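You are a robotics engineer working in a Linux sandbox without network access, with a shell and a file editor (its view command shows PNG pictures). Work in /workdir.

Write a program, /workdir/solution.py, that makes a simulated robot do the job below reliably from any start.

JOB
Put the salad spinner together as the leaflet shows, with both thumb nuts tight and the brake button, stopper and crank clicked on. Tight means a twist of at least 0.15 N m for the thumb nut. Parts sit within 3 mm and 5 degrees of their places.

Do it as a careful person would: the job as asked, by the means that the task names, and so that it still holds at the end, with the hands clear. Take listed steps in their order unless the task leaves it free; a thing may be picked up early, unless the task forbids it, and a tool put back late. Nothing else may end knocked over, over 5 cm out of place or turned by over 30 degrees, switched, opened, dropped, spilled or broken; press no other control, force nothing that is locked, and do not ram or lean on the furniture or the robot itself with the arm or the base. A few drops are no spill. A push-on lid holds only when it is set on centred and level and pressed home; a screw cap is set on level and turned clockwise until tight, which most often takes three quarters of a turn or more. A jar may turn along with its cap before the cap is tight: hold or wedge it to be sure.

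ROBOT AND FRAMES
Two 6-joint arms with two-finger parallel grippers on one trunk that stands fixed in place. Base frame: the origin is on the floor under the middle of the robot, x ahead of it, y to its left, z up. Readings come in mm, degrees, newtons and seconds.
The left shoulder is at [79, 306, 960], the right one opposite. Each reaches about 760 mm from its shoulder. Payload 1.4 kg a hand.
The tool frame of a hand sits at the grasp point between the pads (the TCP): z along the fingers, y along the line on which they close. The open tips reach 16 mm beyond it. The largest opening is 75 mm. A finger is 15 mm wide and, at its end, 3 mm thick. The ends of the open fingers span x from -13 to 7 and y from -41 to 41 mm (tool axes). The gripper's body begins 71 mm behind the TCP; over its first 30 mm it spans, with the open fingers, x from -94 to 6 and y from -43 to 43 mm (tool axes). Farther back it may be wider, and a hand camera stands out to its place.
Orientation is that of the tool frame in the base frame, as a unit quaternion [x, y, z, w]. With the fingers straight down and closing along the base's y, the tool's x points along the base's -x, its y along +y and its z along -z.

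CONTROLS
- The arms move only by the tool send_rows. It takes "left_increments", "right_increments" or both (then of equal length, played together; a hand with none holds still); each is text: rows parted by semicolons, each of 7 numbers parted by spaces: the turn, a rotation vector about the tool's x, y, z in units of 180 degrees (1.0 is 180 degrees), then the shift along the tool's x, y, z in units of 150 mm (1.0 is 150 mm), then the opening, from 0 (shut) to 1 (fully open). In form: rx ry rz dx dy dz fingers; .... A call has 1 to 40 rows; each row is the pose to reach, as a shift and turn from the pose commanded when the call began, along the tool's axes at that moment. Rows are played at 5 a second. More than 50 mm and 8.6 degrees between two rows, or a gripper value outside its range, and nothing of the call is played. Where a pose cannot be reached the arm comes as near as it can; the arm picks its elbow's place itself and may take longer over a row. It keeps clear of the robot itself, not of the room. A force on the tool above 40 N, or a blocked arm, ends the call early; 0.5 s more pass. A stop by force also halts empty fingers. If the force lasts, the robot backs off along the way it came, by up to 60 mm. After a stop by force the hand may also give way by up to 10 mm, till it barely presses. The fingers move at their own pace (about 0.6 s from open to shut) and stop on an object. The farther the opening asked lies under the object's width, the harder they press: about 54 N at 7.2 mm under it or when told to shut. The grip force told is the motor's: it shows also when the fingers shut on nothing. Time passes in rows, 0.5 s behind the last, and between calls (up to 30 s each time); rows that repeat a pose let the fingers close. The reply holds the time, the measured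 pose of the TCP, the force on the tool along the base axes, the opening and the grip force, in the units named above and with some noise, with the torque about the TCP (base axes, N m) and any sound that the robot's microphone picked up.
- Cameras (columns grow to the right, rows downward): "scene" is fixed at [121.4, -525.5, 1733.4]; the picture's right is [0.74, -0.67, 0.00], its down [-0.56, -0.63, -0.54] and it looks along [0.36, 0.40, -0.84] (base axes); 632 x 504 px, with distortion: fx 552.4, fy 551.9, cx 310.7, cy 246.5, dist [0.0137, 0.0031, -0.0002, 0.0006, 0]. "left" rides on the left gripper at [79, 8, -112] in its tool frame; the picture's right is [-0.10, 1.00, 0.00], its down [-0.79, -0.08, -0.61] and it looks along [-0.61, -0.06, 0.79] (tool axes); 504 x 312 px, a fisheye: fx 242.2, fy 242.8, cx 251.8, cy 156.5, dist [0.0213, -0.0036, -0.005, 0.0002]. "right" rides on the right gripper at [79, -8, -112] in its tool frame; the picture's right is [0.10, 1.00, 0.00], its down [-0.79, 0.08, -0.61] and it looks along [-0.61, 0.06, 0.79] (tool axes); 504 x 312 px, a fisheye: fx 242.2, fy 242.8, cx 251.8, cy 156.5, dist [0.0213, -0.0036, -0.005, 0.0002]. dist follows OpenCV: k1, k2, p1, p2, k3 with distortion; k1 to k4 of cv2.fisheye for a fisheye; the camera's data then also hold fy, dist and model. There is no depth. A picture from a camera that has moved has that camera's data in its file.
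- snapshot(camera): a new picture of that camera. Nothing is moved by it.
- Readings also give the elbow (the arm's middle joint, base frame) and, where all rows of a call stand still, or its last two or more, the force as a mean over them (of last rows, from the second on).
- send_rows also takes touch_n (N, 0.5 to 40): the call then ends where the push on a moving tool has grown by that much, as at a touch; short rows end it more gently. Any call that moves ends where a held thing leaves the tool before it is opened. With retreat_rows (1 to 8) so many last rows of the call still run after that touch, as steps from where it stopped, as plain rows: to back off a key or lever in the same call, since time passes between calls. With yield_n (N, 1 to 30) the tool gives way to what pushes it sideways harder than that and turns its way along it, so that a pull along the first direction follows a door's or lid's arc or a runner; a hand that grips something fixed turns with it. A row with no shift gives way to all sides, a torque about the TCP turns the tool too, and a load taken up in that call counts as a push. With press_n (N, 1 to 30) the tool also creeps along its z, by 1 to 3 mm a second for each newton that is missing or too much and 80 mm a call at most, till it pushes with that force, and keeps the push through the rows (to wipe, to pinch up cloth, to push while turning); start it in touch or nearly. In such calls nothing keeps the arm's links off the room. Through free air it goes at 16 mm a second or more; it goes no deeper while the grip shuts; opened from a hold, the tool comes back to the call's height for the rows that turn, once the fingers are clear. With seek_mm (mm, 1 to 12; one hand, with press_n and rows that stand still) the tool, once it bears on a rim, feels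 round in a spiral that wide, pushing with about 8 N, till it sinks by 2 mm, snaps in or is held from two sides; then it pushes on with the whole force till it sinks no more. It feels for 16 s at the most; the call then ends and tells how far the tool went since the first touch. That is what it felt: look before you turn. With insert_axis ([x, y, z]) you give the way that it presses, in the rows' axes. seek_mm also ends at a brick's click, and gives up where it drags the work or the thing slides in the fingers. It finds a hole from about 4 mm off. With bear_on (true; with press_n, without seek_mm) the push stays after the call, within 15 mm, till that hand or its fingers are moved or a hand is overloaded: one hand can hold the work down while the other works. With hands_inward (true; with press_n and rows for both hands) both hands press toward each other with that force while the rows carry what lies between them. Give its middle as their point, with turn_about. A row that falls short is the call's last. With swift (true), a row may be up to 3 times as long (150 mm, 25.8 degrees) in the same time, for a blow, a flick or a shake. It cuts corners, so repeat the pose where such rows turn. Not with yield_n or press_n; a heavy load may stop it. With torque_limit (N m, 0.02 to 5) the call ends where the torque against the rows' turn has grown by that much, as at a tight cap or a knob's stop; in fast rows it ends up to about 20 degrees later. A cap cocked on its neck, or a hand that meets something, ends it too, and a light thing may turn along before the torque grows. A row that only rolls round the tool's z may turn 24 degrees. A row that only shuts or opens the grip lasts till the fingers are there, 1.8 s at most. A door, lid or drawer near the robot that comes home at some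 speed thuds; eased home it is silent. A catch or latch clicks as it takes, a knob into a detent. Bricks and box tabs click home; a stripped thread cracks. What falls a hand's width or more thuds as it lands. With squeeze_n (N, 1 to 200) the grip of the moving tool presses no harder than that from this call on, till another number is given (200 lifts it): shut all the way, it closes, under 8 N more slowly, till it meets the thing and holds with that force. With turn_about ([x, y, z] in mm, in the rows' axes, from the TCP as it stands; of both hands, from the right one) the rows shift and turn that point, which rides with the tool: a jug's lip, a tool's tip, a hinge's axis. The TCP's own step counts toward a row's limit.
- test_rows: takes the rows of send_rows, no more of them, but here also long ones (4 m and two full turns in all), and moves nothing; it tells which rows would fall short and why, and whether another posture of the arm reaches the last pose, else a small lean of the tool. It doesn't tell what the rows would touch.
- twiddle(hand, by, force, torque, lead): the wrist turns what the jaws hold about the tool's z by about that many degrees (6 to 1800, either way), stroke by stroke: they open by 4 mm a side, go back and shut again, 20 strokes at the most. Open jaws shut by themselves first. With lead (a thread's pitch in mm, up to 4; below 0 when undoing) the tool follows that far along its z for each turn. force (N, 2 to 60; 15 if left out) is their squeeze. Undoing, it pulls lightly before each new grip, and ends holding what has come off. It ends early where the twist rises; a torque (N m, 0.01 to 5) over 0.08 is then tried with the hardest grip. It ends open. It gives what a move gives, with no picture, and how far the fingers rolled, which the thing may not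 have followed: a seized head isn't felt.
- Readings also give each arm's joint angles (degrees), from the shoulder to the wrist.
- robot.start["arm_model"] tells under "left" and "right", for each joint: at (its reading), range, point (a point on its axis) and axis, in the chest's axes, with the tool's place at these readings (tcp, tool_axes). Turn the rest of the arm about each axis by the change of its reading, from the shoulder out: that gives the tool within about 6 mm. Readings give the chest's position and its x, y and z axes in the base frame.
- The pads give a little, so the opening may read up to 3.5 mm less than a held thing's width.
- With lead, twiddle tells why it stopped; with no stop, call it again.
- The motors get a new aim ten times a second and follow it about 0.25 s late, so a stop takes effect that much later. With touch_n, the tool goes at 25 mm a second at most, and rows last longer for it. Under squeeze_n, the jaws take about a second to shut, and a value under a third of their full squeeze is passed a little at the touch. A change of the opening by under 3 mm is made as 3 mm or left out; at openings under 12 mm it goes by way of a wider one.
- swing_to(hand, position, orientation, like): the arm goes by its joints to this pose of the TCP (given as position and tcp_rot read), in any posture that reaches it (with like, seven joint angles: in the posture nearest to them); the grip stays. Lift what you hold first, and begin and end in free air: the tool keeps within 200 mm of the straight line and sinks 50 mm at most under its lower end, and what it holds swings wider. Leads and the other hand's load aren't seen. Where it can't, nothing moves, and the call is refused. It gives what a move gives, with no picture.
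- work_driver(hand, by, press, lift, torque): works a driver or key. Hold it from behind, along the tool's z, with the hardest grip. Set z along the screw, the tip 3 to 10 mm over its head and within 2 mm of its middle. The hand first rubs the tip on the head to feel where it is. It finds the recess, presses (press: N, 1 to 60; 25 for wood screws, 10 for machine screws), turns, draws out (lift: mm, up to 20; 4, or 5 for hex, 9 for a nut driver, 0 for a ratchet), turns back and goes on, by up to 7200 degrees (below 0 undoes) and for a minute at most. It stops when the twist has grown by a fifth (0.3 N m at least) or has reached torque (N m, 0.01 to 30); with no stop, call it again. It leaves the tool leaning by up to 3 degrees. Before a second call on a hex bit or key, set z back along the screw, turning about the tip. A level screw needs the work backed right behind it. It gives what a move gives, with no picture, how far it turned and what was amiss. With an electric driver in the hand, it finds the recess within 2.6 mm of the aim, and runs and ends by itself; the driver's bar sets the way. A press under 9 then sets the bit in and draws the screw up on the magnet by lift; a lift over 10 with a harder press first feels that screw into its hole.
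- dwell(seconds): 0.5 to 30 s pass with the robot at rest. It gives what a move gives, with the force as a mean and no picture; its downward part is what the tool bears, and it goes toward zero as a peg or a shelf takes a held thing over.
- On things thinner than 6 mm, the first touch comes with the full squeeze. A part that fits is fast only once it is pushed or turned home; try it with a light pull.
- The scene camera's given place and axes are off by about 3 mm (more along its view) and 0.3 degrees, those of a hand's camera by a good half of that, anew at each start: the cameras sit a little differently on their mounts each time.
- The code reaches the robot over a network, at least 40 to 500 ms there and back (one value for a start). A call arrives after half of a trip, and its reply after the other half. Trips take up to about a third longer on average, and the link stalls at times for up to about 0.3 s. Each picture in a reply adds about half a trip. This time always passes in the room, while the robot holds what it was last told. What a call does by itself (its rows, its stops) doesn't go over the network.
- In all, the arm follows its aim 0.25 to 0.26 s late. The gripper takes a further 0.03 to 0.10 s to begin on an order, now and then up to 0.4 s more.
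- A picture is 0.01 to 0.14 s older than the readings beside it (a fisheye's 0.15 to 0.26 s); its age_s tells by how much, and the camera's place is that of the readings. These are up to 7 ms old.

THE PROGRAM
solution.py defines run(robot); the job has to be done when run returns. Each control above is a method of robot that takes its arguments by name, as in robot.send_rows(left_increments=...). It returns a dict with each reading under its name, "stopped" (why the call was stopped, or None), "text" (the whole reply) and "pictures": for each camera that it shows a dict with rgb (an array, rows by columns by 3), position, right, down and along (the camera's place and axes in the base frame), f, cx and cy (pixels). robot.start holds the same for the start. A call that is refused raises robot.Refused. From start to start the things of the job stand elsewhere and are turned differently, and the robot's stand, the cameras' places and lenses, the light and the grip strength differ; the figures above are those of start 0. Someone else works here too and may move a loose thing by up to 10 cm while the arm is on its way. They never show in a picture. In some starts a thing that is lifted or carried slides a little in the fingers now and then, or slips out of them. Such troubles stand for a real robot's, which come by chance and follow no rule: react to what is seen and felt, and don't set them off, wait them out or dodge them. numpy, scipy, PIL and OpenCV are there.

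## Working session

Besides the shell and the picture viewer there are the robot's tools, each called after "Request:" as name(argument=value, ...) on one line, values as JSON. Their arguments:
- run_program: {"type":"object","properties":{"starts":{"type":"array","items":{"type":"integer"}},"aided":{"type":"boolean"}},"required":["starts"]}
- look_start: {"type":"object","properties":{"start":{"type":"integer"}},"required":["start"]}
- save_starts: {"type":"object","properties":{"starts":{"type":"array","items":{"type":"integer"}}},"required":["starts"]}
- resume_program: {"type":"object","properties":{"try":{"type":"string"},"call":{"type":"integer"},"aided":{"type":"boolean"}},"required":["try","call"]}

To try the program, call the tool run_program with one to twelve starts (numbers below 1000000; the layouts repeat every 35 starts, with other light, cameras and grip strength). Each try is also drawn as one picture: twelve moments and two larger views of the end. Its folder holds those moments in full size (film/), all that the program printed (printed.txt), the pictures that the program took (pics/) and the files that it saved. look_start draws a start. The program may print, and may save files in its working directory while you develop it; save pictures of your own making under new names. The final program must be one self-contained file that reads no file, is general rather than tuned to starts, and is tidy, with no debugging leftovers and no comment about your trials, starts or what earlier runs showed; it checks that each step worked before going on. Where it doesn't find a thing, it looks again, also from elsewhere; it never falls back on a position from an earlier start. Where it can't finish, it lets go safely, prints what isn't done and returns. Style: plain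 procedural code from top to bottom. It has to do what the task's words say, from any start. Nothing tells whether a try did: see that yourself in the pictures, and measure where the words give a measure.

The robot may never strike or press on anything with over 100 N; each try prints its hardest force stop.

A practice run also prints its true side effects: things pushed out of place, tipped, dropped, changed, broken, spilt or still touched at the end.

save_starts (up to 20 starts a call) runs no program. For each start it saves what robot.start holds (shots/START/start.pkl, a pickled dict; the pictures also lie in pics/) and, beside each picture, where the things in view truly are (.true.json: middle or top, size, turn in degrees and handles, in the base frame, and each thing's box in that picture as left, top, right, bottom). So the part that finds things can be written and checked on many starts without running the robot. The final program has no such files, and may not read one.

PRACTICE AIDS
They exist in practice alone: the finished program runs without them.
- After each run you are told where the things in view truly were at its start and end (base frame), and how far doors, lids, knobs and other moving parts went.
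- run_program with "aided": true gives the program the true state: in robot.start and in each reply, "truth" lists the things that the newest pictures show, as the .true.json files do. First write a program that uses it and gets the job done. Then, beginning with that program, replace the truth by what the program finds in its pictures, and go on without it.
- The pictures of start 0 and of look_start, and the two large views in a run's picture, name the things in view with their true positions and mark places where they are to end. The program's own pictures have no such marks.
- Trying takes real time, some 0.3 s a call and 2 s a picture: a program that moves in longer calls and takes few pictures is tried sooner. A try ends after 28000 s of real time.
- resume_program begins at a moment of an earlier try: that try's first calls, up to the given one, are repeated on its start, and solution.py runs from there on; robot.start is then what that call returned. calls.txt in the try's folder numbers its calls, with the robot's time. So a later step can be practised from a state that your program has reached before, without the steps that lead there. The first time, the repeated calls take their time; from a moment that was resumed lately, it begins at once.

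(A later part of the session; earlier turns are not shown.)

```bash
cd /workdir/dev; cat j2.py
```

```text
# ---------------------------------------------------------------- putting it together

def seat(base, point, entry, turns=range(0, 360, 15), forces=(0, 2, 4), top=None, slack=3.5):
    """A part's place on its base. The two meet at the height entry over it; forces work the part down from there.

    Within slack of its place it counts as in. A part that has to click is pushed at the height top over its origin.
    """
    return {"base": base, "poses": np.array([pose(point, rot("z", turn)) for turn in turns]), "entry": entry,
            "forces": forces, "top": top, "slack": slack}


TRIED, CLICKED = set(), set()
HEXAGON = range(0, 360, 60)
SEATS = {
    "basket": seat("bowl", (0, 0, 10), 14, HEXAGON),
    "lid": seat("bowl", (0, 0, 94.3), 14, [0]),
    "pinion": seat("lid", (0, 0, 0), 10.5, HEXAGON),
    "idler gear": seat("lid", IDLER + (0,), 10),
    "drive gear": seat("lid", DRIVE + (0,), 10, HEXAGON),
    "cover": seat("lid", (0, 0, 0), 27, [0]),
    "first nut": seat("lid", STUDS[0] + (11,), 5, forces=(0, 2, 3), slack=2.5),
    "second nut": seat("lid", STUDS[1] + (11,), 5, forces=(0, 2, 3), slack=2.5),
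    "spring": seat("lid", WELL + (2,), 16, forces=(0, 1), slack=8.0),
    "button": seat("lid", WELL + (9,), 10, top=21),
    "stopper": seat("lid", PORT + (1,), 7, top=20),
    "crank": seat("lid", DRIVE + (21.5,), 10.5, HEXAGON, top=15),
}


def site_costs(sites):
    """How awkward the whole job is with the bowl at each of these poses, or turned a little from it."""
    total = np.zeros(len(sites))
    for name, place in SEATS.items():
        if name not in LARGE:
            total += np.maximum(0, 155 - np.linalg.norm((sites - THINGS[name])[:, :2, 3], axis=1)) / 2.5
        poses = place["poses"][::max(1, len(place["poses"]) // 8)]
        poses = poses if place["base"] == "bowl" else SEATS["lid"]["poses"] @ poses
        slips = np.array([pose(axes=rot("z", turn)) for turn in ((-9, 9) if len(poses) == 1 else (0,))])
        goals = (sites[:, None] @ slips)[:, :, None] @ poses
        costs = [carry_costs(hand, name, grip_options(hand, name), goals).min((2, 3), initial=80.0) for hand in ARMS]
        total += np.min(costs, 0).max(1) * (2 if "nut" in name else 1)
    return total


def free_sites():
    """Poses for the bowl on bare table, clear of the parts and no nearer to the table's edge than they are."""
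    here, points = THINGS["bowl"][:3, 3], GRID[::4, ::4].reshape(-1, 3)
    others = {name: middle_of(name, T) for name, T in THINGS.items() if name != "bowl"}
    points = [point for point in points if ground_at("room", point) > 82 and GROUND["front"] <= point[0] < here[0] + 30 and abs(point[1] - here[1]) < 130
              and all(math.dist(point[:2], other[:2]) > 108 + PARTS[name]["radius"] for name, other in others.items())]
    points = sorted(points, key=lambda point: max(math.dist(point[:2], base[:2]) for base in ARM_BASE.values()))[:14]
    return np.array([pose(np.r_[point[:2], here[2]], rot("z", turn)) for point in points + [here] for turn in range(0, 360, 15)])


def place_bowl(robot):
    """Stands the bowl where both hands can work on it, unless it is well placed as it is."""
    for _ in range(3):
        locate(robot, "bowl")
        sites = free_sites()
        costs = site_costs(np.concatenate([[THINGS["bowl"]], sites]))
        print('sites',len(sites),'now %.0f best %.0f'%(costs[0],costs.min()),THINGS['bowl'][:2,3].round(),round(bearing(THINGS['bowl'][:3,0])))  #D
        if costs[0] < costs.min() + 15:
            return
        plan = plan_carry("bowl", sites, costs[1:] - costs.min())
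        if costs[0] < costs.min() + plan["cost"] + 8:
            return
        print('  to',plan['goal'][:2,3].round(),round(bearing(plan['goal'][:3,0])))  #D
        hand = plan["hand"]
        pick(robot, "bowl", plan)
        held = ARMS[hand]["held"]
        way = bowl_way(hand, held["origin"], plan["goal"], plan["hold"])
        if way is None:
            raise Trouble("the bowl can't be taken to its place")
        play(robot, hand, leading(hand, paced(hand, way, 16.0)))
        held["origin"] = plan["goal"]
        see_held(look(robot, hand))
        set_down(robot, hand, plan["goal"])


def note_base(view, base, place):
    """Notes where a base is, most exactly at a place on it. Returns whether it showed."""
    seen = sight(view, base)
    print('  base',base,seen and ('q%.2f'%seen['quality'],difference(seen['pose'],THINGS[base]).round(1),error(base,seen['pose'])))  #D
    if seen:
        note_place(base, upright(seen["pose"] @ place) @ inverse(place))
    return seen is not None


def hover(robot, hand, base, place, height):
    """Holds the part so high over its place on the base and looks at both. Returns whether the base showed."""
    for _ in range(3):
        goal = THINGS[base] @ place
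        T = raised(hand, shifted(goal @ inverse(in_hand(hand)), UP * height), 0)
        (move if apart(T, aim(hand)) < 20 else go)(robot, hand, T)
        view = look(robot, hand)
        see_held(view)
        if ARMS[hand]["held"]["name"] == "lid" or not note_base(view, base, place):
            return False
        if apart(THINGS[base] @ place, goal) < 8:
            return True
    raise Trouble("the %s doesn't stay in its place" % base)


def greatest_push(hand, T):
    """How hard the hand can push down at T before its soft joints give too far."""
    q = straight(hand, T, T)[0]
    give = difference(forward(hand, pushing(hand, q, 1.0)), forward(hand, q))
    return min(27.0, 104 / np.linalg.norm(give[:3]), 17.3 / np.linalg.norm(give[3:]))


def click_home(robot, hand, goal):
    """Pushes ever harder till the part clicks."""
    most = greatest_push(hand, goal @ inverse(in_hand(hand)))
    for force in list(np.arange(8, most - 1, 4)) + [most]:
        if "snap" not in ARMS[hand]["heard"]:
            press(robot, hand, goal, force)
    press(robot, hand, goal, 0, count=3)


def push_home(robot, name):
    """Pushes a part that stands in its place with the shut fingers. Returns whether it clicked."""
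    point, options = apply(THINGS[name], UP * SEATS[name]["top"]), []
    for hand in ARMS:
        for heading in bearing(point - ARM_BASE[hand]) + np.arange(-60, 61, 15):
            for tilt in (-6, 0, 6, 12, 18, 24, 30):
                T = grip_pose(point, hand_axes(heading, tilt))
                if joints_for(hand, T) is not None:
                    cost = reach_cost(hand, name, T) + crowding(hand, shifted(T, UP * 8), 0, ()) + (tilt / 16) ** 2
                    options.append((cost - greatest_push(hand, T), hand, inverse(THINGS[name]) @ T))
    if not options:
        raise Trouble("the %s is out of reach" % name)
    _, hand, hold = min(options, key=lambda option: option[0])
    ARMS[hand].update(opening=0.0, heard="")
    go(robot, hand, shifted(THINGS[name] @ hold, UP * 30))
    if not note_base(look(robot, hand), "lid", inverse(THINGS["lid"]) @ THINGS[name]):
        raise Trouble("the lid doesn't show")
    print('  push',name,hand,'most %.0f'%greatest_push(hand,THINGS[name]@hold))  #D
    lower(robot, hand, THINGS[name] @ hold, 3.0)
    click_home(robot, hand, THINGS[name] @ hold)
    lift(robot, hand, 45)
    return "snap" in ARMS[hand]["heard"]


# Shifts along and across the hand's heading, to try where a part sticks; and turns, to find a hexagon's fit.
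SHIFTS = [(0, 0), (0, 0), (2.5, 0), (-2.5, 0), (0, 2.2), (0, -2.2), (5, 0), (-5, 0), (3, 2.5), (-3, -2.5), (3, -2.5), (-3, 2.5)]
TURNS = [(0, 0, turn) for turn in (0, 15, -15, 30)]


def insert(robot, hand, name, place):
    """Puts the held part in its place, trying a little differently each time it sticks. Returns the place that it took."""
    spec = SEATS[name]
    base, entry = spec["base"], spec["entry"]
    tries = [shift + (0,) for shift in SHIFTS]
    if name == "pinion":
        tries = TURNS + tries[2:6] + TURNS[1:]
    for count, (along, across, turn) in enumerate(tries):
        tried, high = place @ pose(axes=rot("z", turn)), max(headroom(name), entry + 30)
        if count % 4 == 0 and not hover(robot, hand, base, tried, high) and (count or name != "lid"):
            locate(robot, base, other_hand(hand))
            hover(robot, hand, base, tried, high)
        hover(robot, hand, base, tried, entry + 14)
        goal = shifted(THINGS[base] @ tried, rot("z", bearing(aim(hand)[:3, 1]) - 90) @ (along, across, 0))
        lower(robot, hand, shifted(goal, UP * entry), 4.5)
        height = push_down(robot, hand, goal, spec["forces"])
        if name == "lid":
            rub(robot, hand, goal, 4.0, 6.0 * (height > 3))
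            height = push_down(robot, hand, goal, spec["forces"][1:])
        elif spec["top"] and height > 5:
            rub(robot, hand, goal, 1.5 + count % 2 * 1.5, 0)
            height = push_down(robot, hand, goal, spec["forces"][1:])
        print('  insert',name,'try',along,across,turn,'height %.1f'%height)  #D
        # Fingertips that reach below a part touch down first, and leave it the last bit to slide.
        overhang = np.clip(1 - apply(inverse(in_hand(hand)), FINGERTIPS)[:, 2].min(), 0, 3)
        if -6 < height < spec["slack"] + overhang:
            if spec["top"]:
                click_home(robot, hand, goal)
            return tried
        if name == "spring" and abs(height - 15) < 6:
            # It stands on the well's rim, whose height tells how far it is from the camera.
            line = in_hand(hand)[:3, 3] - MOUNT[hand][:3, 3]
            ARMS[hand]["held"]["place"] = shifted(in_hand(hand), line * (15 - height) / (aim(hand)[2, :3] @ line))
        relax(robot, hand)
        lift(robot, hand, entry + 14 - height, 6.0)
    raise Trouble("the %s won't go into its place" % name)


def shows_in_place(robot, name):
    """Whether a part that was put in is seen in its place, from one side or another."""
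    base = SEATS[name]["base"]
    for turn, tilt in ((0, 5), (45, 15), (-45, 15)):
        point = middle_of(name, THINGS[name])
        hand = "left" if point[1] > 0 else "right"
        ARMS[hand]["opening"] = 1.0
        go(robot, hand, viewpoint(hand, point, turn, tilt, 220 if name in LARGE else 180, ASSEMBLY))
        view = look(robot, hand)
        if base == "lid" and not note_base(view, base, inverse(THINGS[base]) @ THINGS[name]):
            locate(robot, base)
            continue
        seen = sighting(view, name, THINGS[name], 3, (6, 4, 3, 2, 2))
        miss = difference(seen["pose"], THINGS[name])
        print('  check',name,hand,'q%.2f'%seen['quality'],miss.round(1),relative(name))  #D
        off, askew = np.linalg.norm(miss[:3]), np.linalg.norm(miss[3:5])
        if seen["quality"] > 0.38 and off < (9 if base == "bowl" else 5) and askew < 2.5 and abs(miss[5]) < 5:
            return True
    return False


def stand_up(robot, name):
    """Turns a part upright if it has fallen over, by as much at a time as the wrist allows."""
    falls = PARTS[name]["falls"]
    for _ in range(5):
        examine(robot, name)
        if not fallen(THINGS[name]):
            return
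        lying = min(falls, key=lambda tilt: abs(tilt - tilt_of(THINGS[name])))
        choices = [(*benches(name, tilt, THINGS[name]), 15 * k) for k, tilt in enumerate(falls[lying])]
        # Where the hand can't tip it as it lies, it is first laid down elsewhere, turned to be tipped toward the robot.
        goals, costs = benches(name, lying, THINGS[name])
        near = np.linalg.norm((goals - THINGS[name])[:, :2, 3], axis=1) < 70
        choices.append((goals, costs, 60 - 20 * goals[:, 1, 1] + 30 * near))
        plan = plan_carry(name, np.concatenate([choice[0] for choice in choices]), np.concatenate([cost + more for _, cost, more in choices]))
        print('  stand up',name,'from',lying,'to %.0f'%tilt_of(plan['goal']),plan['goal'][:3,3].round())  #D
        pick(robot, name, plan)
        set_down(robot, plan["hand"], plan["goal"])
        THINGS[name] = plan["goal"]
    raise Trouble("the %s won't stand upright" % name)


def put_in(robot, name):
    """Fetches a part and puts it in its place."""
    base, poses = SEATS[name]["base"], SEATS[name]["poses"]
    bowl_open = base == "bowl" and ("lid" not in THINGS or apart(THINGS["lid"], THINGS["bowl"]) > 150)
    if bowl_open:
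        locate(robot, "bowl")
    locate(robot, name)
    if name in SIDE_GRIPS and (name in TRIED or fallen(THINGS[name])):
        stand_up(robot, name)
    TRIED.add(name)
    plan = plan_carry(name, THINGS[base] @ poses)
    hand, place = plan["hand"], inverse(THINGS[base]) @ plan["goal"]
    if name == "lid" and bowl_open:
        # The held lid hides the bowl, so the empty hand looks at it from where it will hold the lid.
        ARMS[hand]["opening"] = 1.0
        go(robot, hand, shifted(plan["goal"] @ plan["hold"], UP * 30))
        if not note_base(look(robot, hand), "bowl", np.eye(4)):
            locate(robot, "bowl", hand)
    pick(robot, name, plan)
    ARMS[hand]["heard"] = ""
    place = insert(robot, hand, name, place)
    if "snap" in ARMS[hand]["heard"]:
        CLICKED.add(name)
    release(robot, hand)
    THINGS[name] = THINGS[base] @ place
    ASSEMBLY.append(name)


def join_lid(*names):
    for name in names:
        JOINED[name] = [moved(piece, inverse(THINGS["lid"]) @ THINGS[name]) for piece in PARTS[name]["solids"]]


def fit_part(robot, name):
    """Puts a part in its place and makes sure that it is there: by its click, else by looking."""
    if name not in ASSEMBLY:
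        put_in(robot, name)
    if SEATS[name]["top"] and (name in CLICKED or push_home(robot, name)):
        join_lid(name)
    elif not shows_in_place(robot, name):
        ASSEMBLY.remove(name)
        raise Trouble("the %s doesn't show in its place" % name)
    elif SEATS[name]["top"]:
        raise Trouble("the %s didn't click" % name)
    elif name == "basket":
        PARTS["bowl"].update(FILLED_BOWL)
        ASSEMBLY.remove(name)
        del THINGS[name]
    elif name == "lid":
        locate(robot, name)
    elif name == "cover":
        join_lid("drive gear", "cover")


def plan_stroke(hand, point):
    """The longest clockwise stroke about an upright axis: its worth, the hand's tilt, and its headings."""
    best, headings = (-math.inf, 0, []), bearing(point - ARM_BASE[hand]) + np.arange(90, -91, -5)
    for tilt in (2, 10, 18, 26, 34):
        poses = np.array([grip_pose(point, hand_axes(heading, tilt)) for heading in headings])
        labels, count = ndimage.label((strain(hand, poses) < 7) & np.isfinite(strain(hand, shifted(poses, UP * 16))))
        for label in range(1, count + 1):
            best = max(best, (5 * np.sum(labels == label) - 2.5 * tilt, tilt, list(headings[labels == label])))
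    return best


def twist(hand):
    return ARMS[hand]["reply"][hand + "_ft_torque"][2]


def turn_nut(robot, hand, point, tilt, headings):
    """One stroke, pushing down so that the bowl stays put. Returns how far it turned, and whether the nut is tight."""
    arm = ARMS[hand]
    way = [straight(hand, T, T)[0] - arm["sag"] for T in (grip_pose(point, hand_axes(heading, tilt)) for heading in headings)]
    rows, done, firm = leading(hand, way), 0, 0
    while done < len(way) - 1:
        ahead = min(len(way) - 1, done + (1 if firm else 5))
        part = rows[done + 1:ahead + 1]
        play(robot, hand, [pushing(hand, q, 20 if firm else 12) for q in part + part[-1:] * 2])
        done = ahead
        print('    turn',5*done,'M',arm['reply'][hand+'_ft_torque'],'F',arm['reply'][hand+'_force'],'lag %.1f'%(read_joints(hand)-arm['command'])[5])  #D
        firm = firm + 1 if twist(hand) > 0.17 else 0
        if (firm > 1 and twist(hand) > 0.3) or (firm > 4 and twist(hand) > 0.26):
            return 5 * done, True
    return 5 * done, False


def tighten(robot, name):
    """Screws a nut down, stroke by stroke."""
    stud = SEATS[name]["poses"][0][:3, 3] * (1, 1, 0)
    tips = stud + UP * 24.5
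    hand = max(ARMS, key=lambda hand: plan_stroke(hand, apply(THINGS["lid"], tips))[0] + 10 * (hand == "right"))
    arm, turned = ARMS[hand], 0.0
    arm["opening"] = 38 / 75
    while turned < 3200:
        point = apply(THINGS["lid"], tips)
        _, tilt, headings = plan_stroke(hand, point)
        if len(headings) < 5:
            raise Trouble("the %s is out of reach" % name)
        first = hand_axes(headings[0], tilt)
        if turned == 0:
            T = grip_pose(point, first)
            go(robot, hand, raised(hand, T, T[2, 3] + 30))
        else:
            back = [hand_axes(heading, tilt) for heading in headings[::-2] if heading > last] + [first]
            back = [grip_pose(point + UP * 3, axes) for axes in back]
            play(robot, hand, leading(hand, [straight(hand, T, T)[0] - arm["sag"] for T in back]))
        note_base(look(robot, hand), "lid", pose(stud))
        if math.dist(apply(THINGS["lid"], tips), point) > 10:
            raise Trouble("the lid isn't where it was")
        print('  stroke',hand,'tilt',tilt,5*len(headings)-5,relative(name))  #D
        point = apply(THINGS["lid"], tips)
        T = grip_pose(point, first)
        if turned == 0:
            move(robot, hand, T, 8.0)
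        arrive(robot, hand, straight(hand, T, T)[0], 2.0)
        set_fingers(robot, hand, 0, 4)
        if abs(finger_gap(hand) - 24) > 4:
            raise Trouble("the %s isn't on its stud" % name)
        angle, tight = turn_nut(robot, hand, point, tilt, headings)
        turned, last = turned + angle, headings[0] - angle
        relax(robot, hand)
        set_fingers(robot, hand, 38, 3)
        if tight:
            print('  tight after',turned)  #D
            THINGS[name] = THINGS["lid"] @ pose(stud + UP * 4.8)
            join_lid(name)
            lift(robot, hand, 50)
            return locate(robot, "lid", hand)
    raise Trouble("the %s doesn't get tight" % name)


# ---------------------------------------------------------------- the job

def recover(robot):
    """After a trouble: frees the hands, and puts down what they still hold."""
    for hand, arm in ARMS.items():
        if np.linalg.norm((aim(hand) - rest_pose(hand))[:3, 3]) < 40 and not arm["stopped"] and not arm["held"]:
            continue
        relax(robot, hand)
        if arm["held"] and not in_grip(hand):
            THINGS[arm["held"]["name"]] = upright(held_pose(hand), PARTS[arm["held"]["name"]]["levels"][0])
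            arm["held"] = None
        if not arm["held"]:
            set_fingers(robot, hand, max(finger_gap(hand) + 12, 30))
        lift(robot, hand, min(45.0, CRUISE + 10 - aim(hand)[2, 3]))
        if arm["stopped"]:
            swing(robot, hand, arm["command"])
        if arm["held"]:
            set_down(robot, hand, free_spot(hand))


def persist(robot, action, *arguments):
    """Does a step, starting it afresh after a trouble. Returns whether it got done."""
    for attempt in range(8):
        try:
            if attempt:
                recover(robot)
                if "front" in GROUND and action is not clear_hands:
                    locate(robot, "lid" if "lid" in ASSEMBLY else "bowl")
            action(robot, *arguments)
            return True
        except (Trouble, robot.Refused) as trouble:
            print("trouble: %s" % trouble)
    return False


def clear_hands(robot):
    recover(robot)
    for hand in ARMS:
        park(robot, hand)


def job_steps():
    steps = [("survey the table", survey), ("find the parts", find_parts), ("place the bowl", place_bowl)]
    for name in SEATS:
        steps.append(("fit the " + name, fit_part, name))
        if "nut" in name:
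            steps.append(("tighten the " + name, tighten, name))
    return steps


def run(robot):
    ARMS.update({hand: new_arm(robot.start, hand) for hand in ARM_BASE})
    steps = job_steps()
    while steps and persist(robot, *steps[0][1:]):
        steps.pop(0)
    if not persist(robot, clear_hands):
        steps.append(("take the hands away",))
    print("not done: " + ", ".join(step[0] for step in steps) if steps else "the salad spinner is put together")
```

```bash
cd /workdir/dev; cat top.py k.py c.py s.py f.py
```

```text
"""Puts the salad spinner together.

The hand cameras find the parts by their colours and measure them by fitting solid models to their edges. Sightings
of the large parts calibrate both arms first. Each part is then gripped, measured in the hand, lined up over its
place, worked home and checked; a step that goes wrong is begun afresh.
"""
import math

import cv2
import numpy as np
from scipy import ndimage
from scipy.spatial import ConvexHull
from scipy.spatial.transform import Rotation

# ---------------------------------------------------------------- poses

DOWN = np.diag([-1.0, 1.0, -1.0])
UP = np.array([0.0, 0.0, 1.0])


def rot(axis, degrees):
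    c, s = math.cos(math.radians(degrees)), math.sin(math.radians(degrees))
    if axis == "x":
        return np.array([[1, 0, 0], [0, c, -s], [0, s, c]])
    if axis == "y":
        return np.array([[c, 0, s], [0, 1, 0], [-s, 0, c]])
    return np.array([[c, -s, 0], [s, c, 0], [0, 0, 1]])


def pose(point=(0, 0, 0), axes=None):
    T = np.eye(4)
    T[:3, 3] = point
    if axes is not None:
        T[:3, :3] = axes
    return T


def inverse(T):
    return pose(-T[:3, :3].T @ T[:3, 3], T[:3, :3].T)


def apply(T, points):
    return np.asarray(points, float) @ T[:3, :3].T + T[:3, 3]


def turn_matrix(vector):
    return cv2.Rodrigues(np.radians(np.asarray(vector, float)))[0]


def turn_vector(axes):
    return Rotation.from_matrix(axes).as_rotvec(degrees=True)


def shifted(T, shift):
    return pose(shift) @ T


def nudged(T, step):
    """T shifted by step[:3] and turned about its own origin by step[3:], in its parent's axes."""
    return pose(T[:3, 3] + step[:3], turn_matrix(step[3:]) @ T[:3, :3])


def difference(A, B):
    """The step that nudges B to A."""
    return np.r_[A[:3, 3] - B[:3, 3], turn_vector(A[:3, :3] @ B[:3, :3].T)]


def wrap(degrees):
    return (degrees + 180.0) % 360.0 - 180.0


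def bearing(vector):
    return math.degrees(math.atan2(vector[1], vector[0]))


def apart(A, B):
    """The level distance between two poses."""
    return math.hypot(*(A - B)[:2, 3])


def hand_axes(heading, tilt, lean=0.0):
    """Fingers down, pointing by tilt toward heading and by lean to the left of it, with the camera behind them."""
    return rot("z", heading) @ rot("x", lean) @ rot("y", -tilt) @ DOWN


# ---------------------------------------------------------------- arm geometry

ARM_BASE = {"left": np.array([60.0, 300.0, 960.0]), "right": np.array([60.0, -300.0, 960.0])}
LINKS = np.array([[0, 0, 0], [20, 0, 0], [0, 0, 264], [245, 0, 60], [0, 0, -74], [0, 0, 0]], float)
JOINT_AXES = "zyyyxz"
TCP_IN_WRIST = pose([-44.0, 0.0, -166.3], DOWN)
JOINT_LOW = np.array([-148.0, -88.0, -88.0, -178.0, -88.0, -118.0])
JOINT_HIGH = np.array([148.0, 118.0, 85.0, -2.0, 88.0, 118.0])


def joints_of(reply, hand):
    """The six joint readings, counted about the base's axes from the arm's square posture."""
    a = reply[hand + "_joint angles"]
    side = 1.0 if hand == "right" else -1.0
    return np.array([side * a[0], a[1], a[3] - 90.0, a[4] - 90.0, side * (90.0 - a[5]), -side * a[6]])


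def chain(hand, q):
    """The TCP's pose, and a point on each joint's axis with that axis."""
    point, axes, points, spins = ARM_BASE[hand], np.eye(3), [], []
    for link, name, angle in zip(LINKS, JOINT_AXES, q):
        point = point + axes @ link
        points.append(point)
        spins.append(axes[:, "xyz".index(name)])
        axes = axes @ rot(name, angle)
    return pose(point, axes) @ TCP_IN_WRIST, np.array(points), np.array(spins)


def forward(hand, q):
    return chain(hand, q)[0]


def jacobian(hand, q):
    """Shift (mm) and turn (degrees) of the TCP for one degree of each joint."""
    T, points, spins = chain(hand, q)
    return np.vstack([np.radians(np.cross(spins, T[:3, 3] - points)).T, spins.T])


def solve_joints(hand, T):
    """The elbow-up joint angles for a pose of the TCP, or for an array of poses; NaN beyond the arm's length."""
    wrist = T @ inverse(TCP_IN_WRIST)
    x, y, z = np.moveaxis(wrist[..., :3, 3] - ARM_BASE[hand], -1, 0)
    swing = np.arctan2(y, x)
    c, s = np.cos(swing)[..., None], np.sin(swing)[..., None]
    ahead, across = c * wrist[..., 0, :3] + s * wrist[..., 1, :3], c * wrist[..., 1, :3] - s * wrist[..., 0, :3]
    pitch = np.arctan2(ahead[..., 2], wrist[..., 2, 2])
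    side, roll = -np.arcsin(np.clip(across[..., 2], -1, 1)), np.arctan2(across[..., 0], across[..., 1])
    out, up = np.hypot(x, y) - 20.0 + 74.0 * np.sin(pitch), z + 74.0 * np.cos(pitch)
    upper, fore = 264.0, math.hypot(245.0, 60.0)
    cosine = (out ** 2 + up ** 2 - upper ** 2 - fore ** 2) / (2 * upper * fore)
    bend = np.arccos(np.where(np.abs(cosine) < 1, cosine, np.nan))
    shoulder = np.arctan2(out, up) - np.arctan2(fore * np.sin(bend), upper + fore * np.cos(bend))
    elbow = bend - math.atan2(245.0, 60.0)
    return np.degrees(np.stack([swing, shoulder, elbow, pitch - shoulder - elbow, side, roll], -1))


# ---------------------------------------------------------------- cameras

def camera_pose(picture):
    axes = np.column_stack([picture["right"], picture["down"], picture["along"]]).astype(float)
    u, _, vt = np.linalg.svd(axes)
    return pose(picture["position"], u @ vt)


def lens_curve(picture, angle):
    k, a2 = picture["dist"], angle * angle
    return angle * (1 + a2 * (k[0] + a2 * (k[1] + a2 * (k[2] + a2 * k[3]))))


def project(picture, points):
    """Pixels of points given in a hand camera's axes."""
    points = np.asarray(points, float)
    side = np.maximum(np.hypot(points[..., 0], points[..., 1]), 1e-9)
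    scale = lens_curve(picture, np.minimum(np.arctan2(side, points[..., 2]), 1.5)) / side
    return np.stack([picture["cx"] + picture["f"] * scale * points[..., 0],
                     picture["cy"] + picture["fy"] * scale * points[..., 1]], -1)


def sight_lines(picture, pixels):
    """Unit directions of pixels, in a hand camera's axes."""
    pixels = np.asarray(pixels, float)
    x, y = (pixels[..., 0] - picture["cx"]) / picture["f"], (pixels[..., 1] - picture["cy"]) / picture["fy"]
    radius = np.maximum(np.hypot(x, y), 1e-9)
    table = np.linspace(0, 1.5, 300)
    angle = np.interp(radius, lens_curve(picture, table), table)
    return np.stack([np.sin(angle) * x / radius, np.sin(angle) * y / radius, np.cos(angle)], -1)


# ---------------------------------------------------------------- solid models

def circle(radius, x=0.0, y=0.0):
    angles = np.linspace(0, 2 * math.pi, 24 if radius < 8 else 36 if radius < 30 else 96, endpoint=False)
    return np.column_stack([x + radius * np.cos(angles), y + radius * np.sin(angles)])


def rounded_box(x0, x1, y0, y1, near=0.0, far=None):
    """A rectangle's outline, with the corners at x0 rounded by near and those at x1 by far."""
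    far = near if far is None else far
    points = []
    for k, (x, y, radius) in enumerate([(x1, y1, far), (x0, y1, near), (x0, y0, near), (x1, y0, far)]):
        middle = np.array([x - radius * (1 if k in (0, 3) else -1), y - radius * (1 if k < 2 else -1)])
        for angle in np.radians(90 * k + np.linspace(0, 90, 7 if radius else 1)):
            points.append(middle + radius * np.array([math.cos(angle), math.sin(angle)]))
    return np.array(points)


def solid(colour, outline, bottom, top, upper_outline=None, edges="so"):
    """An upright convex solid.

    Edges to fit: s its silhouette, t that without its foot, o the rim of its top, m a mere mark at its top;
    k if they are key to the thing's turn.
    """
    upper_outline = outline if upper_outline is None else upper_outline
    n = len(outline)
    low, high = np.c_[outline, np.full(n, bottom)], np.c_[upper_outline, np.full(n, top)]
    normals = np.vstack([np.cross(np.roll(low, -1, 0) - low, high - low), UP, -UP])
    normals /= np.linalg.norm(normals, axis=1, keepdims=True)
    offsets = np.r_[np.sum(normals[:n] * low, 1), top, -bottom]
    index = np.arange(n)
    starts, ends = np.vstack([high, low, low]), np.vstack([np.roll(high, -1, 0), np.roll(low, -1, 0), high])
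    faces = np.vstack([np.c_[index, np.full(n, n)], np.c_[index, np.full(n, n + 1)], np.c_[index, np.roll(index, 1)]])
    counts = np.maximum(1, np.round(np.linalg.norm(ends - starts, axis=1) / 4.0)).astype(int)
    counts[n:2 * n] *= "t" not in edges
    edge = np.repeat(np.arange(3 * n), counts)
    share = np.concatenate([(np.arange(count) + 0.5) / count for count in counts])
    return {"colour": colour, "edges": edges, "normals": normals, "offsets": offsets,
            "corners": np.vstack([low, high]), "middle": high.mean(0) - UP * min(1.0, (top - bottom) / 2),
            "points": starts[edge] + (ends - starts)[edge] * share[:, None], "along": (ends - starts)[edge],
            "faces": faces[edge], "on_rim": edge < n}


def moved(piece, T):
    """A solid taken to the pose T."""
    normals = piece["normals"] @ T[:3, :3].T
    return dict(piece, normals=normals, offsets=piece["offsets"] + normals @ T[:3, 3], along=piece["along"] @ T[:3, :3].T,
                **{key: apply(T, piece[key]) for key in ("corners", "middle", "points")})


def screen(corners):
    """A convex piece of the gripper, which only hides things."""
    planes = ConvexHull(corners).equations
    return {"colour": "hand", "edges": "", "normals": planes[:, :3], "offsets": -planes[:, 3],
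            "corners": np.array(corners, float)}


def finger_solids(side):
    tip = [(x, y, z) for x, y, z in [(7, -1, 18), (7, 3.5, 18), (-4, -1, 18), (-4, 3.5, 18),
                                     (9, -1, -4), (9, 7.5, -4), (-24, -1, -4), (-24, 5, -4)]]
    root = tip[4:] + [(10, 25, -53), (10, 25, -70), (10, -1, -70), (-94, -1, -70), (-94, 12, -70), (-50, -1, -28)]
    return [screen([(x, side * y, z) for x, y, z in piece]) for piece in (tip, root)]


FINGERS = {side: finger_solids(side) for side in (-1, 1)}
PALM = [screen([(x, y, z) for x in (-94, 10) for y in (-62, 62) for z in (-150, -63)])]


def first_hits(scene, lines):
    """For sight lines from the camera: the depth of the first solid met, its colour and its number."""
    depth, number = np.full(len(lines), np.inf), np.full(len(lines), -1)
    colours = []
    for solids, T in scene:
        eye, local = inverse(T)[:3, 3], lines @ T[:3, :3]
        for piece in solids:
            colours.append(piece["colour"])
            if "m" in piece["edges"]:
                continue
            middle = piece["corners"].mean(0)
            reach = np.sum((piece["corners"] - middle) ** 2, 1).max()
            near = np.flatnonzero(np.sum((middle - eye) ** 2) - (local @ (middle - eye)) ** 2 < reach)
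            slope = local[near] @ piece["normals"].T
            slope[slope == 0] = 1e-12
            crossing = (piece["offsets"] - piece["normals"] @ eye) / slope
            enter = np.where(slope < 0, crossing, 0).max(1, initial=0)
            leave = np.where(slope > 0, crossing, np.inf).min(1, initial=np.inf)
            hit = (enter < leave) & (enter < depth[near])
            depth[near[hit]], number[near[hit]] = enter[hit], len(colours) - 1
    return depth, np.array(colours + [""])[number], number


def visible_edges(picture, solids, T, others):
    """Sample points on the edges of a model that the camera sees; T and the others' poses are in its axes."""
    eye = inverse(T)[:3, 3]
    found = {"point": [], "out": [], "crease": [], "colour": [], "source": []}
    for k, piece in enumerate(solids):
        if not piece["edges"]:
            continue
        facing = (piece["normals"] @ eye > piece["offsets"])[piece["faces"]]
        silhouette = (facing[:, 0] != facing[:, 1]) & bool({"s", "t"} & set(piece["edges"]))
        crease = piece["on_rim"] & facing[:, 1] & (("m" in piece["edges"]) | (facing[:, 0] & ("o" in piece["edges"])))
        chosen = np.flatnonzero(silhouette | crease)
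        out = np.cross(piece["points"][chosen] - eye, piece["along"][chosen])
        middle = np.where(crease[chosen, None], piece["points"][piece["on_rim"]].mean(0), piece["middle"])
        out *= np.sign(np.sum(out * (piece["points"][chosen] - middle), 1))[:, None]
        found["point"].append(piece["points"][chosen])
        found["out"].append(out / np.maximum(np.linalg.norm(out, axis=1, keepdims=True), 1e-9))
        found["crease"].append(crease[chosen])
        found["colour"].append(np.full(len(chosen), piece["colour"], dtype="U8"))
        found["source"].append(np.c_[np.full(len(chosen), k), chosen])
    found = {key: np.concatenate(value) for key, value in found.items()}
    seen = apply(T, found["point"])
    distance = np.linalg.norm(seen, axis=1)
    pixel = project(picture, seen)
    normal = project(picture, seen + 0.2 * found["out"] @ T[:3, :3].T) - pixel
    normal /= np.maximum(np.linalg.norm(normal, axis=1, keepdims=True), 1e-9)
    probes = np.concatenate([pixel + step * normal for step in (-2.0, -0.5, 0.5, 2.5)])
    depth, colour, number = (a.reshape(4, -1) for a in first_hits([(solids, T)] + others, sight_lines(picture, probes)))
    height, width = picture["rgb"].shape[:2]
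    good = np.all((pixel > 3) & (pixel < (width - 4, height - 4)), 1) & (seen[:, 2] > 0.46 * distance)
    good &= (depth[2] > distance - 3) & ~np.any((colour == "hand") & (depth < distance + 12), 0)
    good &= found["crease"] | ((colour[1] == found["colour"]) & (colour[2] != found["colour"]) & (colour[3] != found["colour"]))
    good &= ~found["crease"] | ((depth[0] > distance - 6) & (depth[3] > distance - 6))
    found.update(pixel=pixel, normal=normal, behind=colour[3])
    return {key: value[good] for key, value in found.items()}


# ---------------------------------------------------------------- colours and edges

# Each colour is a stretch in the plane of log(red / green) and log(blue / green), from glossy to deep, and so wide.
COLOURS = {
    "green": ((-0.36, -0.34), (-1.3, -1.2), 0.16), "lime": ((-0.16, -0.6), (-0.3, -1.7), 0.13),
    "yellow": ((0.1, -0.72), (0.2, -1.9), 0.11), "orange": ((0.42, -0.76), (0.65, -1.6), 0.14),
    "red": ((0.75, -0.12), (1.7, -0.5), 0.2), "blue": ((-0.2, 0.25), (-1.0, 0.8), 0.14),
    "white": ((0.0, 0.0), (0.01, -0.04), 0.11), "black": ((0.04, 0.0), (-0.25, -0.25), 0.13),
    "grey": ((0.0, 0.0), (0.01, -0.04), 0.11),
}


def balanced(rgb):
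    """The picture with the gripper's grey made neutral and the bright areas brought to one level."""
    image = rgb.astype(np.float32)
    grey = image[272:304, 190:320].mean((0, 1)) + 20.0
    image *= grey.mean() / grey
    return image * (180.0 / max(60.0, float(np.percentile(image[:240, 30:474].max(2), 85))))


def likeness(colour, rgb):
    """From 0 to 1: how much balanced pixels look like the colour."""
    logs = np.log(np.maximum(rgb, 0) + 8.0)
    start, end, width = (np.array(value) for value in COLOURS[colour])
    offset, way = np.stack([logs[..., 0] - logs[..., 1], logs[..., 2] - logs[..., 1]], -1) - start, end - start
    offset -= np.clip(offset @ way / (way @ way), 0, 1)[..., None] * way
    match = np.exp(-np.sum(offset ** 2, -1) / (2 * width ** 2))
    if colour == "white":
        match *= np.clip((rgb.max(-1) - 55.0) / 35.0, 0, 1)
    if colour == "black":
        match = np.maximum(match * np.clip((115.0 - rgb.max(-1)) / 35.0, 0, 1), np.clip((38.0 - rgb.max(-1)) / 12.0, 0, 1))
    return match


def grey_specks(image):
    """From 0 to 1: how much greyer a small spot is than the coloured ground around it; a dark spot counts for more."""
    logs = np.log(cv2.GaussianBlur(image, (0, 0), 0.6) + 8.0)
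    tones = np.dstack([np.linalg.norm(logs[..., ::2] - logs[..., 1:2], axis=2), logs[..., 1] - 2])
    tint, light = (cv2.medianBlur(np.clip(70 * tones[..., k], 0, 255).astype(np.uint8), 41) / 70.0 for k in (0, 1))
    specks = np.clip((tint - tones[..., 0]) / np.maximum(tint, 0.3) * np.clip(2.2 + 12 * (light - tones[..., 1]), 2.2, 6), 0, 1)
    for step, size in ((cv2.MORPH_CLOSE, 7), (cv2.MORPH_OPEN, 5)):
        specks = cv2.morphologyEx(specks, step, cv2.getStructuringElement(cv2.MORPH_ELLIPSE, (size, size)))
    return specks


def sample(image, pixels):
    pixels = pixels.astype(np.float32)
    return cv2.remap(image, pixels[..., 0], pixels[..., 1], cv2.INTER_CUBIC, borderMode=cv2.BORDER_REPLICATE)


def find_edges(image, edges, reach):
    """How far along its normal the picture's edge lies from each model edge point, and a weight for it."""
    steps = np.arange(-reach - 3.0, reach + 3.25, 0.5)
    profile = sample(image, edges["pixel"][:, None] + steps[:, None] * edges["normal"][:, None])
    slope = np.linalg.norm(profile[:, 7:-5] - profile[:, 5:-7], axis=2)
    before, after = (np.linalg.norm(profile[:, a:len(steps) - 12 + a] - profile[:, a - 2:len(steps) - 14 + a], axis=2) for a in (6, 8))
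    steps = steps[6:-6]
    trust = np.ones_like(slope)
    for colour in set(edges["colour"][~edges["crease"]]):
        rows = (edges["colour"] == colour) & ~edges["crease"]
        match = likeness(colour, profile[rows])
        level = profile[rows].max(2)
        darker = np.clip(3.5 - 5 * level[:, 9:-3] / (level[:, 3:-9] + 1), 0, 1) * (colour == "green")
        outside = np.minimum(match[:, 11:-1], match[:, 9:-3]) * (1 - darker)
        trust[rows] = np.clip(np.max([match[:, :-12], match[:, 1:-11], match[:, 3:-9]], 0) - outside, 0, 1)
    trust[edges["crease"]] = np.abs(steps) <= (2.0 if reach <= 3 else -1.0)
    score = np.minimum(slope, 30.0) * trust * (slope >= before) * (slope > after) * (1 - 0.4 * np.abs(steps) / reach)
    rows, best = np.arange(len(score)), score.argmax(1)
    peak, low, high = slope[rows, best], before[rows, best], after[rows, best]
    offset = steps[best] + 0.25 * (high - low) / np.maximum(2 * peak - low - high, 1e-6)
    weight = np.clip((peak - 4.0) / 10.0, 0, 1) * np.clip(2 * trust[rows, best] - 0.4, 0, 1) * (score[rows, best] > 0)
    return np.where(weight > 0, offset, 0.0), weight


def find_wire(specks, edges, reach):
    """The same for a coil: its whole outline is shifted to where it best encloses a grey speck."""
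    steps = np.arange(-reach, reach + 0.1, reach / 8)
    shifts = np.array([(x, y) for x in steps for y in steps])
    inner, outer = (np.mean([sample(specks, shifts[:, None] + edges["pixel"] + step * edges["normal"]) for step in band], 0)
                    for band in ((-0.5, -1.5, -2.5), (1.0, 2.0, 3.0)))
    score = (inner - outer).mean(1)
    share = np.exp((score - score.max()) / 0.02)
    return edges["normal"] @ (share @ shifts / share.sum()), np.clip((inner - outer)[score.argmax()] * 1.5 - 0.2, 0, 1)


def fit(view, solids, place, spread, reaches, others):
    """Fits a model to the picture's edges.

    place(x) gives its pose in the camera's axes, and spread how far each x may lie from zero.
    Returns x, its covariance, from 0 to 1 how much of the model's edges was found, and which of its key edges were.
    """
    picture, spread = view["picture"], np.asarray(spread, float)
    x = np.zeros(len(spread))
    for reach in reaches:
        edges = visible_edges(picture, solids, place(x), others + view["hand"])
        if len(edges["pixel"]) < 8:
            return x, np.diag(spread ** 2), 0.0, np.zeros(0)
        wire = solids[0]["colour"] == "wire"
        offset, weights = find_wire(colour_map(view, "wire"), edges, reach) if wire else find_edges(view["image"], edges, reach)
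        target = edges["pixel"] + offset[:, None] * edges["normal"]

        def misfit(x):
            return np.sum((project(picture, apply(place(x), edges["point"])) - target) * edges["normal"], 1)

        error = misfit(x)
        slopes = np.column_stack([(misfit(x + 0.01 * unit) - error) / 0.01 for unit in np.eye(len(x))])
        step = np.zeros(len(x))
        for scale in (0.6, 0.35, 0.25, 0.25):
            trust = weights / (1 + ((error + slopes @ step) / (scale * reach)) ** 2) ** 2 / (0.3 * reach) ** 2
            information = slopes.T @ (slopes * trust[:, None]) + np.diag(spread ** -2)
            step = -np.linalg.solve(information, slopes.T @ (trust * error) + x / spread ** 2)
        x = x + step
    agree = (np.abs(misfit(x)) < 1.0) & (weights > 0.2)
    share = np.minimum(1.0, 20.0 / np.maximum(np.bincount(edges["source"][:, 0]), 1))[edges["source"][:, 0]]
    view["matches"] = [(edges, target, weights)]  #D
    key = np.array(["k" in piece["edges"] for piece in solids])[edges["source"][:, 0]]
    return x, np.linalg.inv(information), float(share @ agree / (share.sum() + 2)), agree[key]
```

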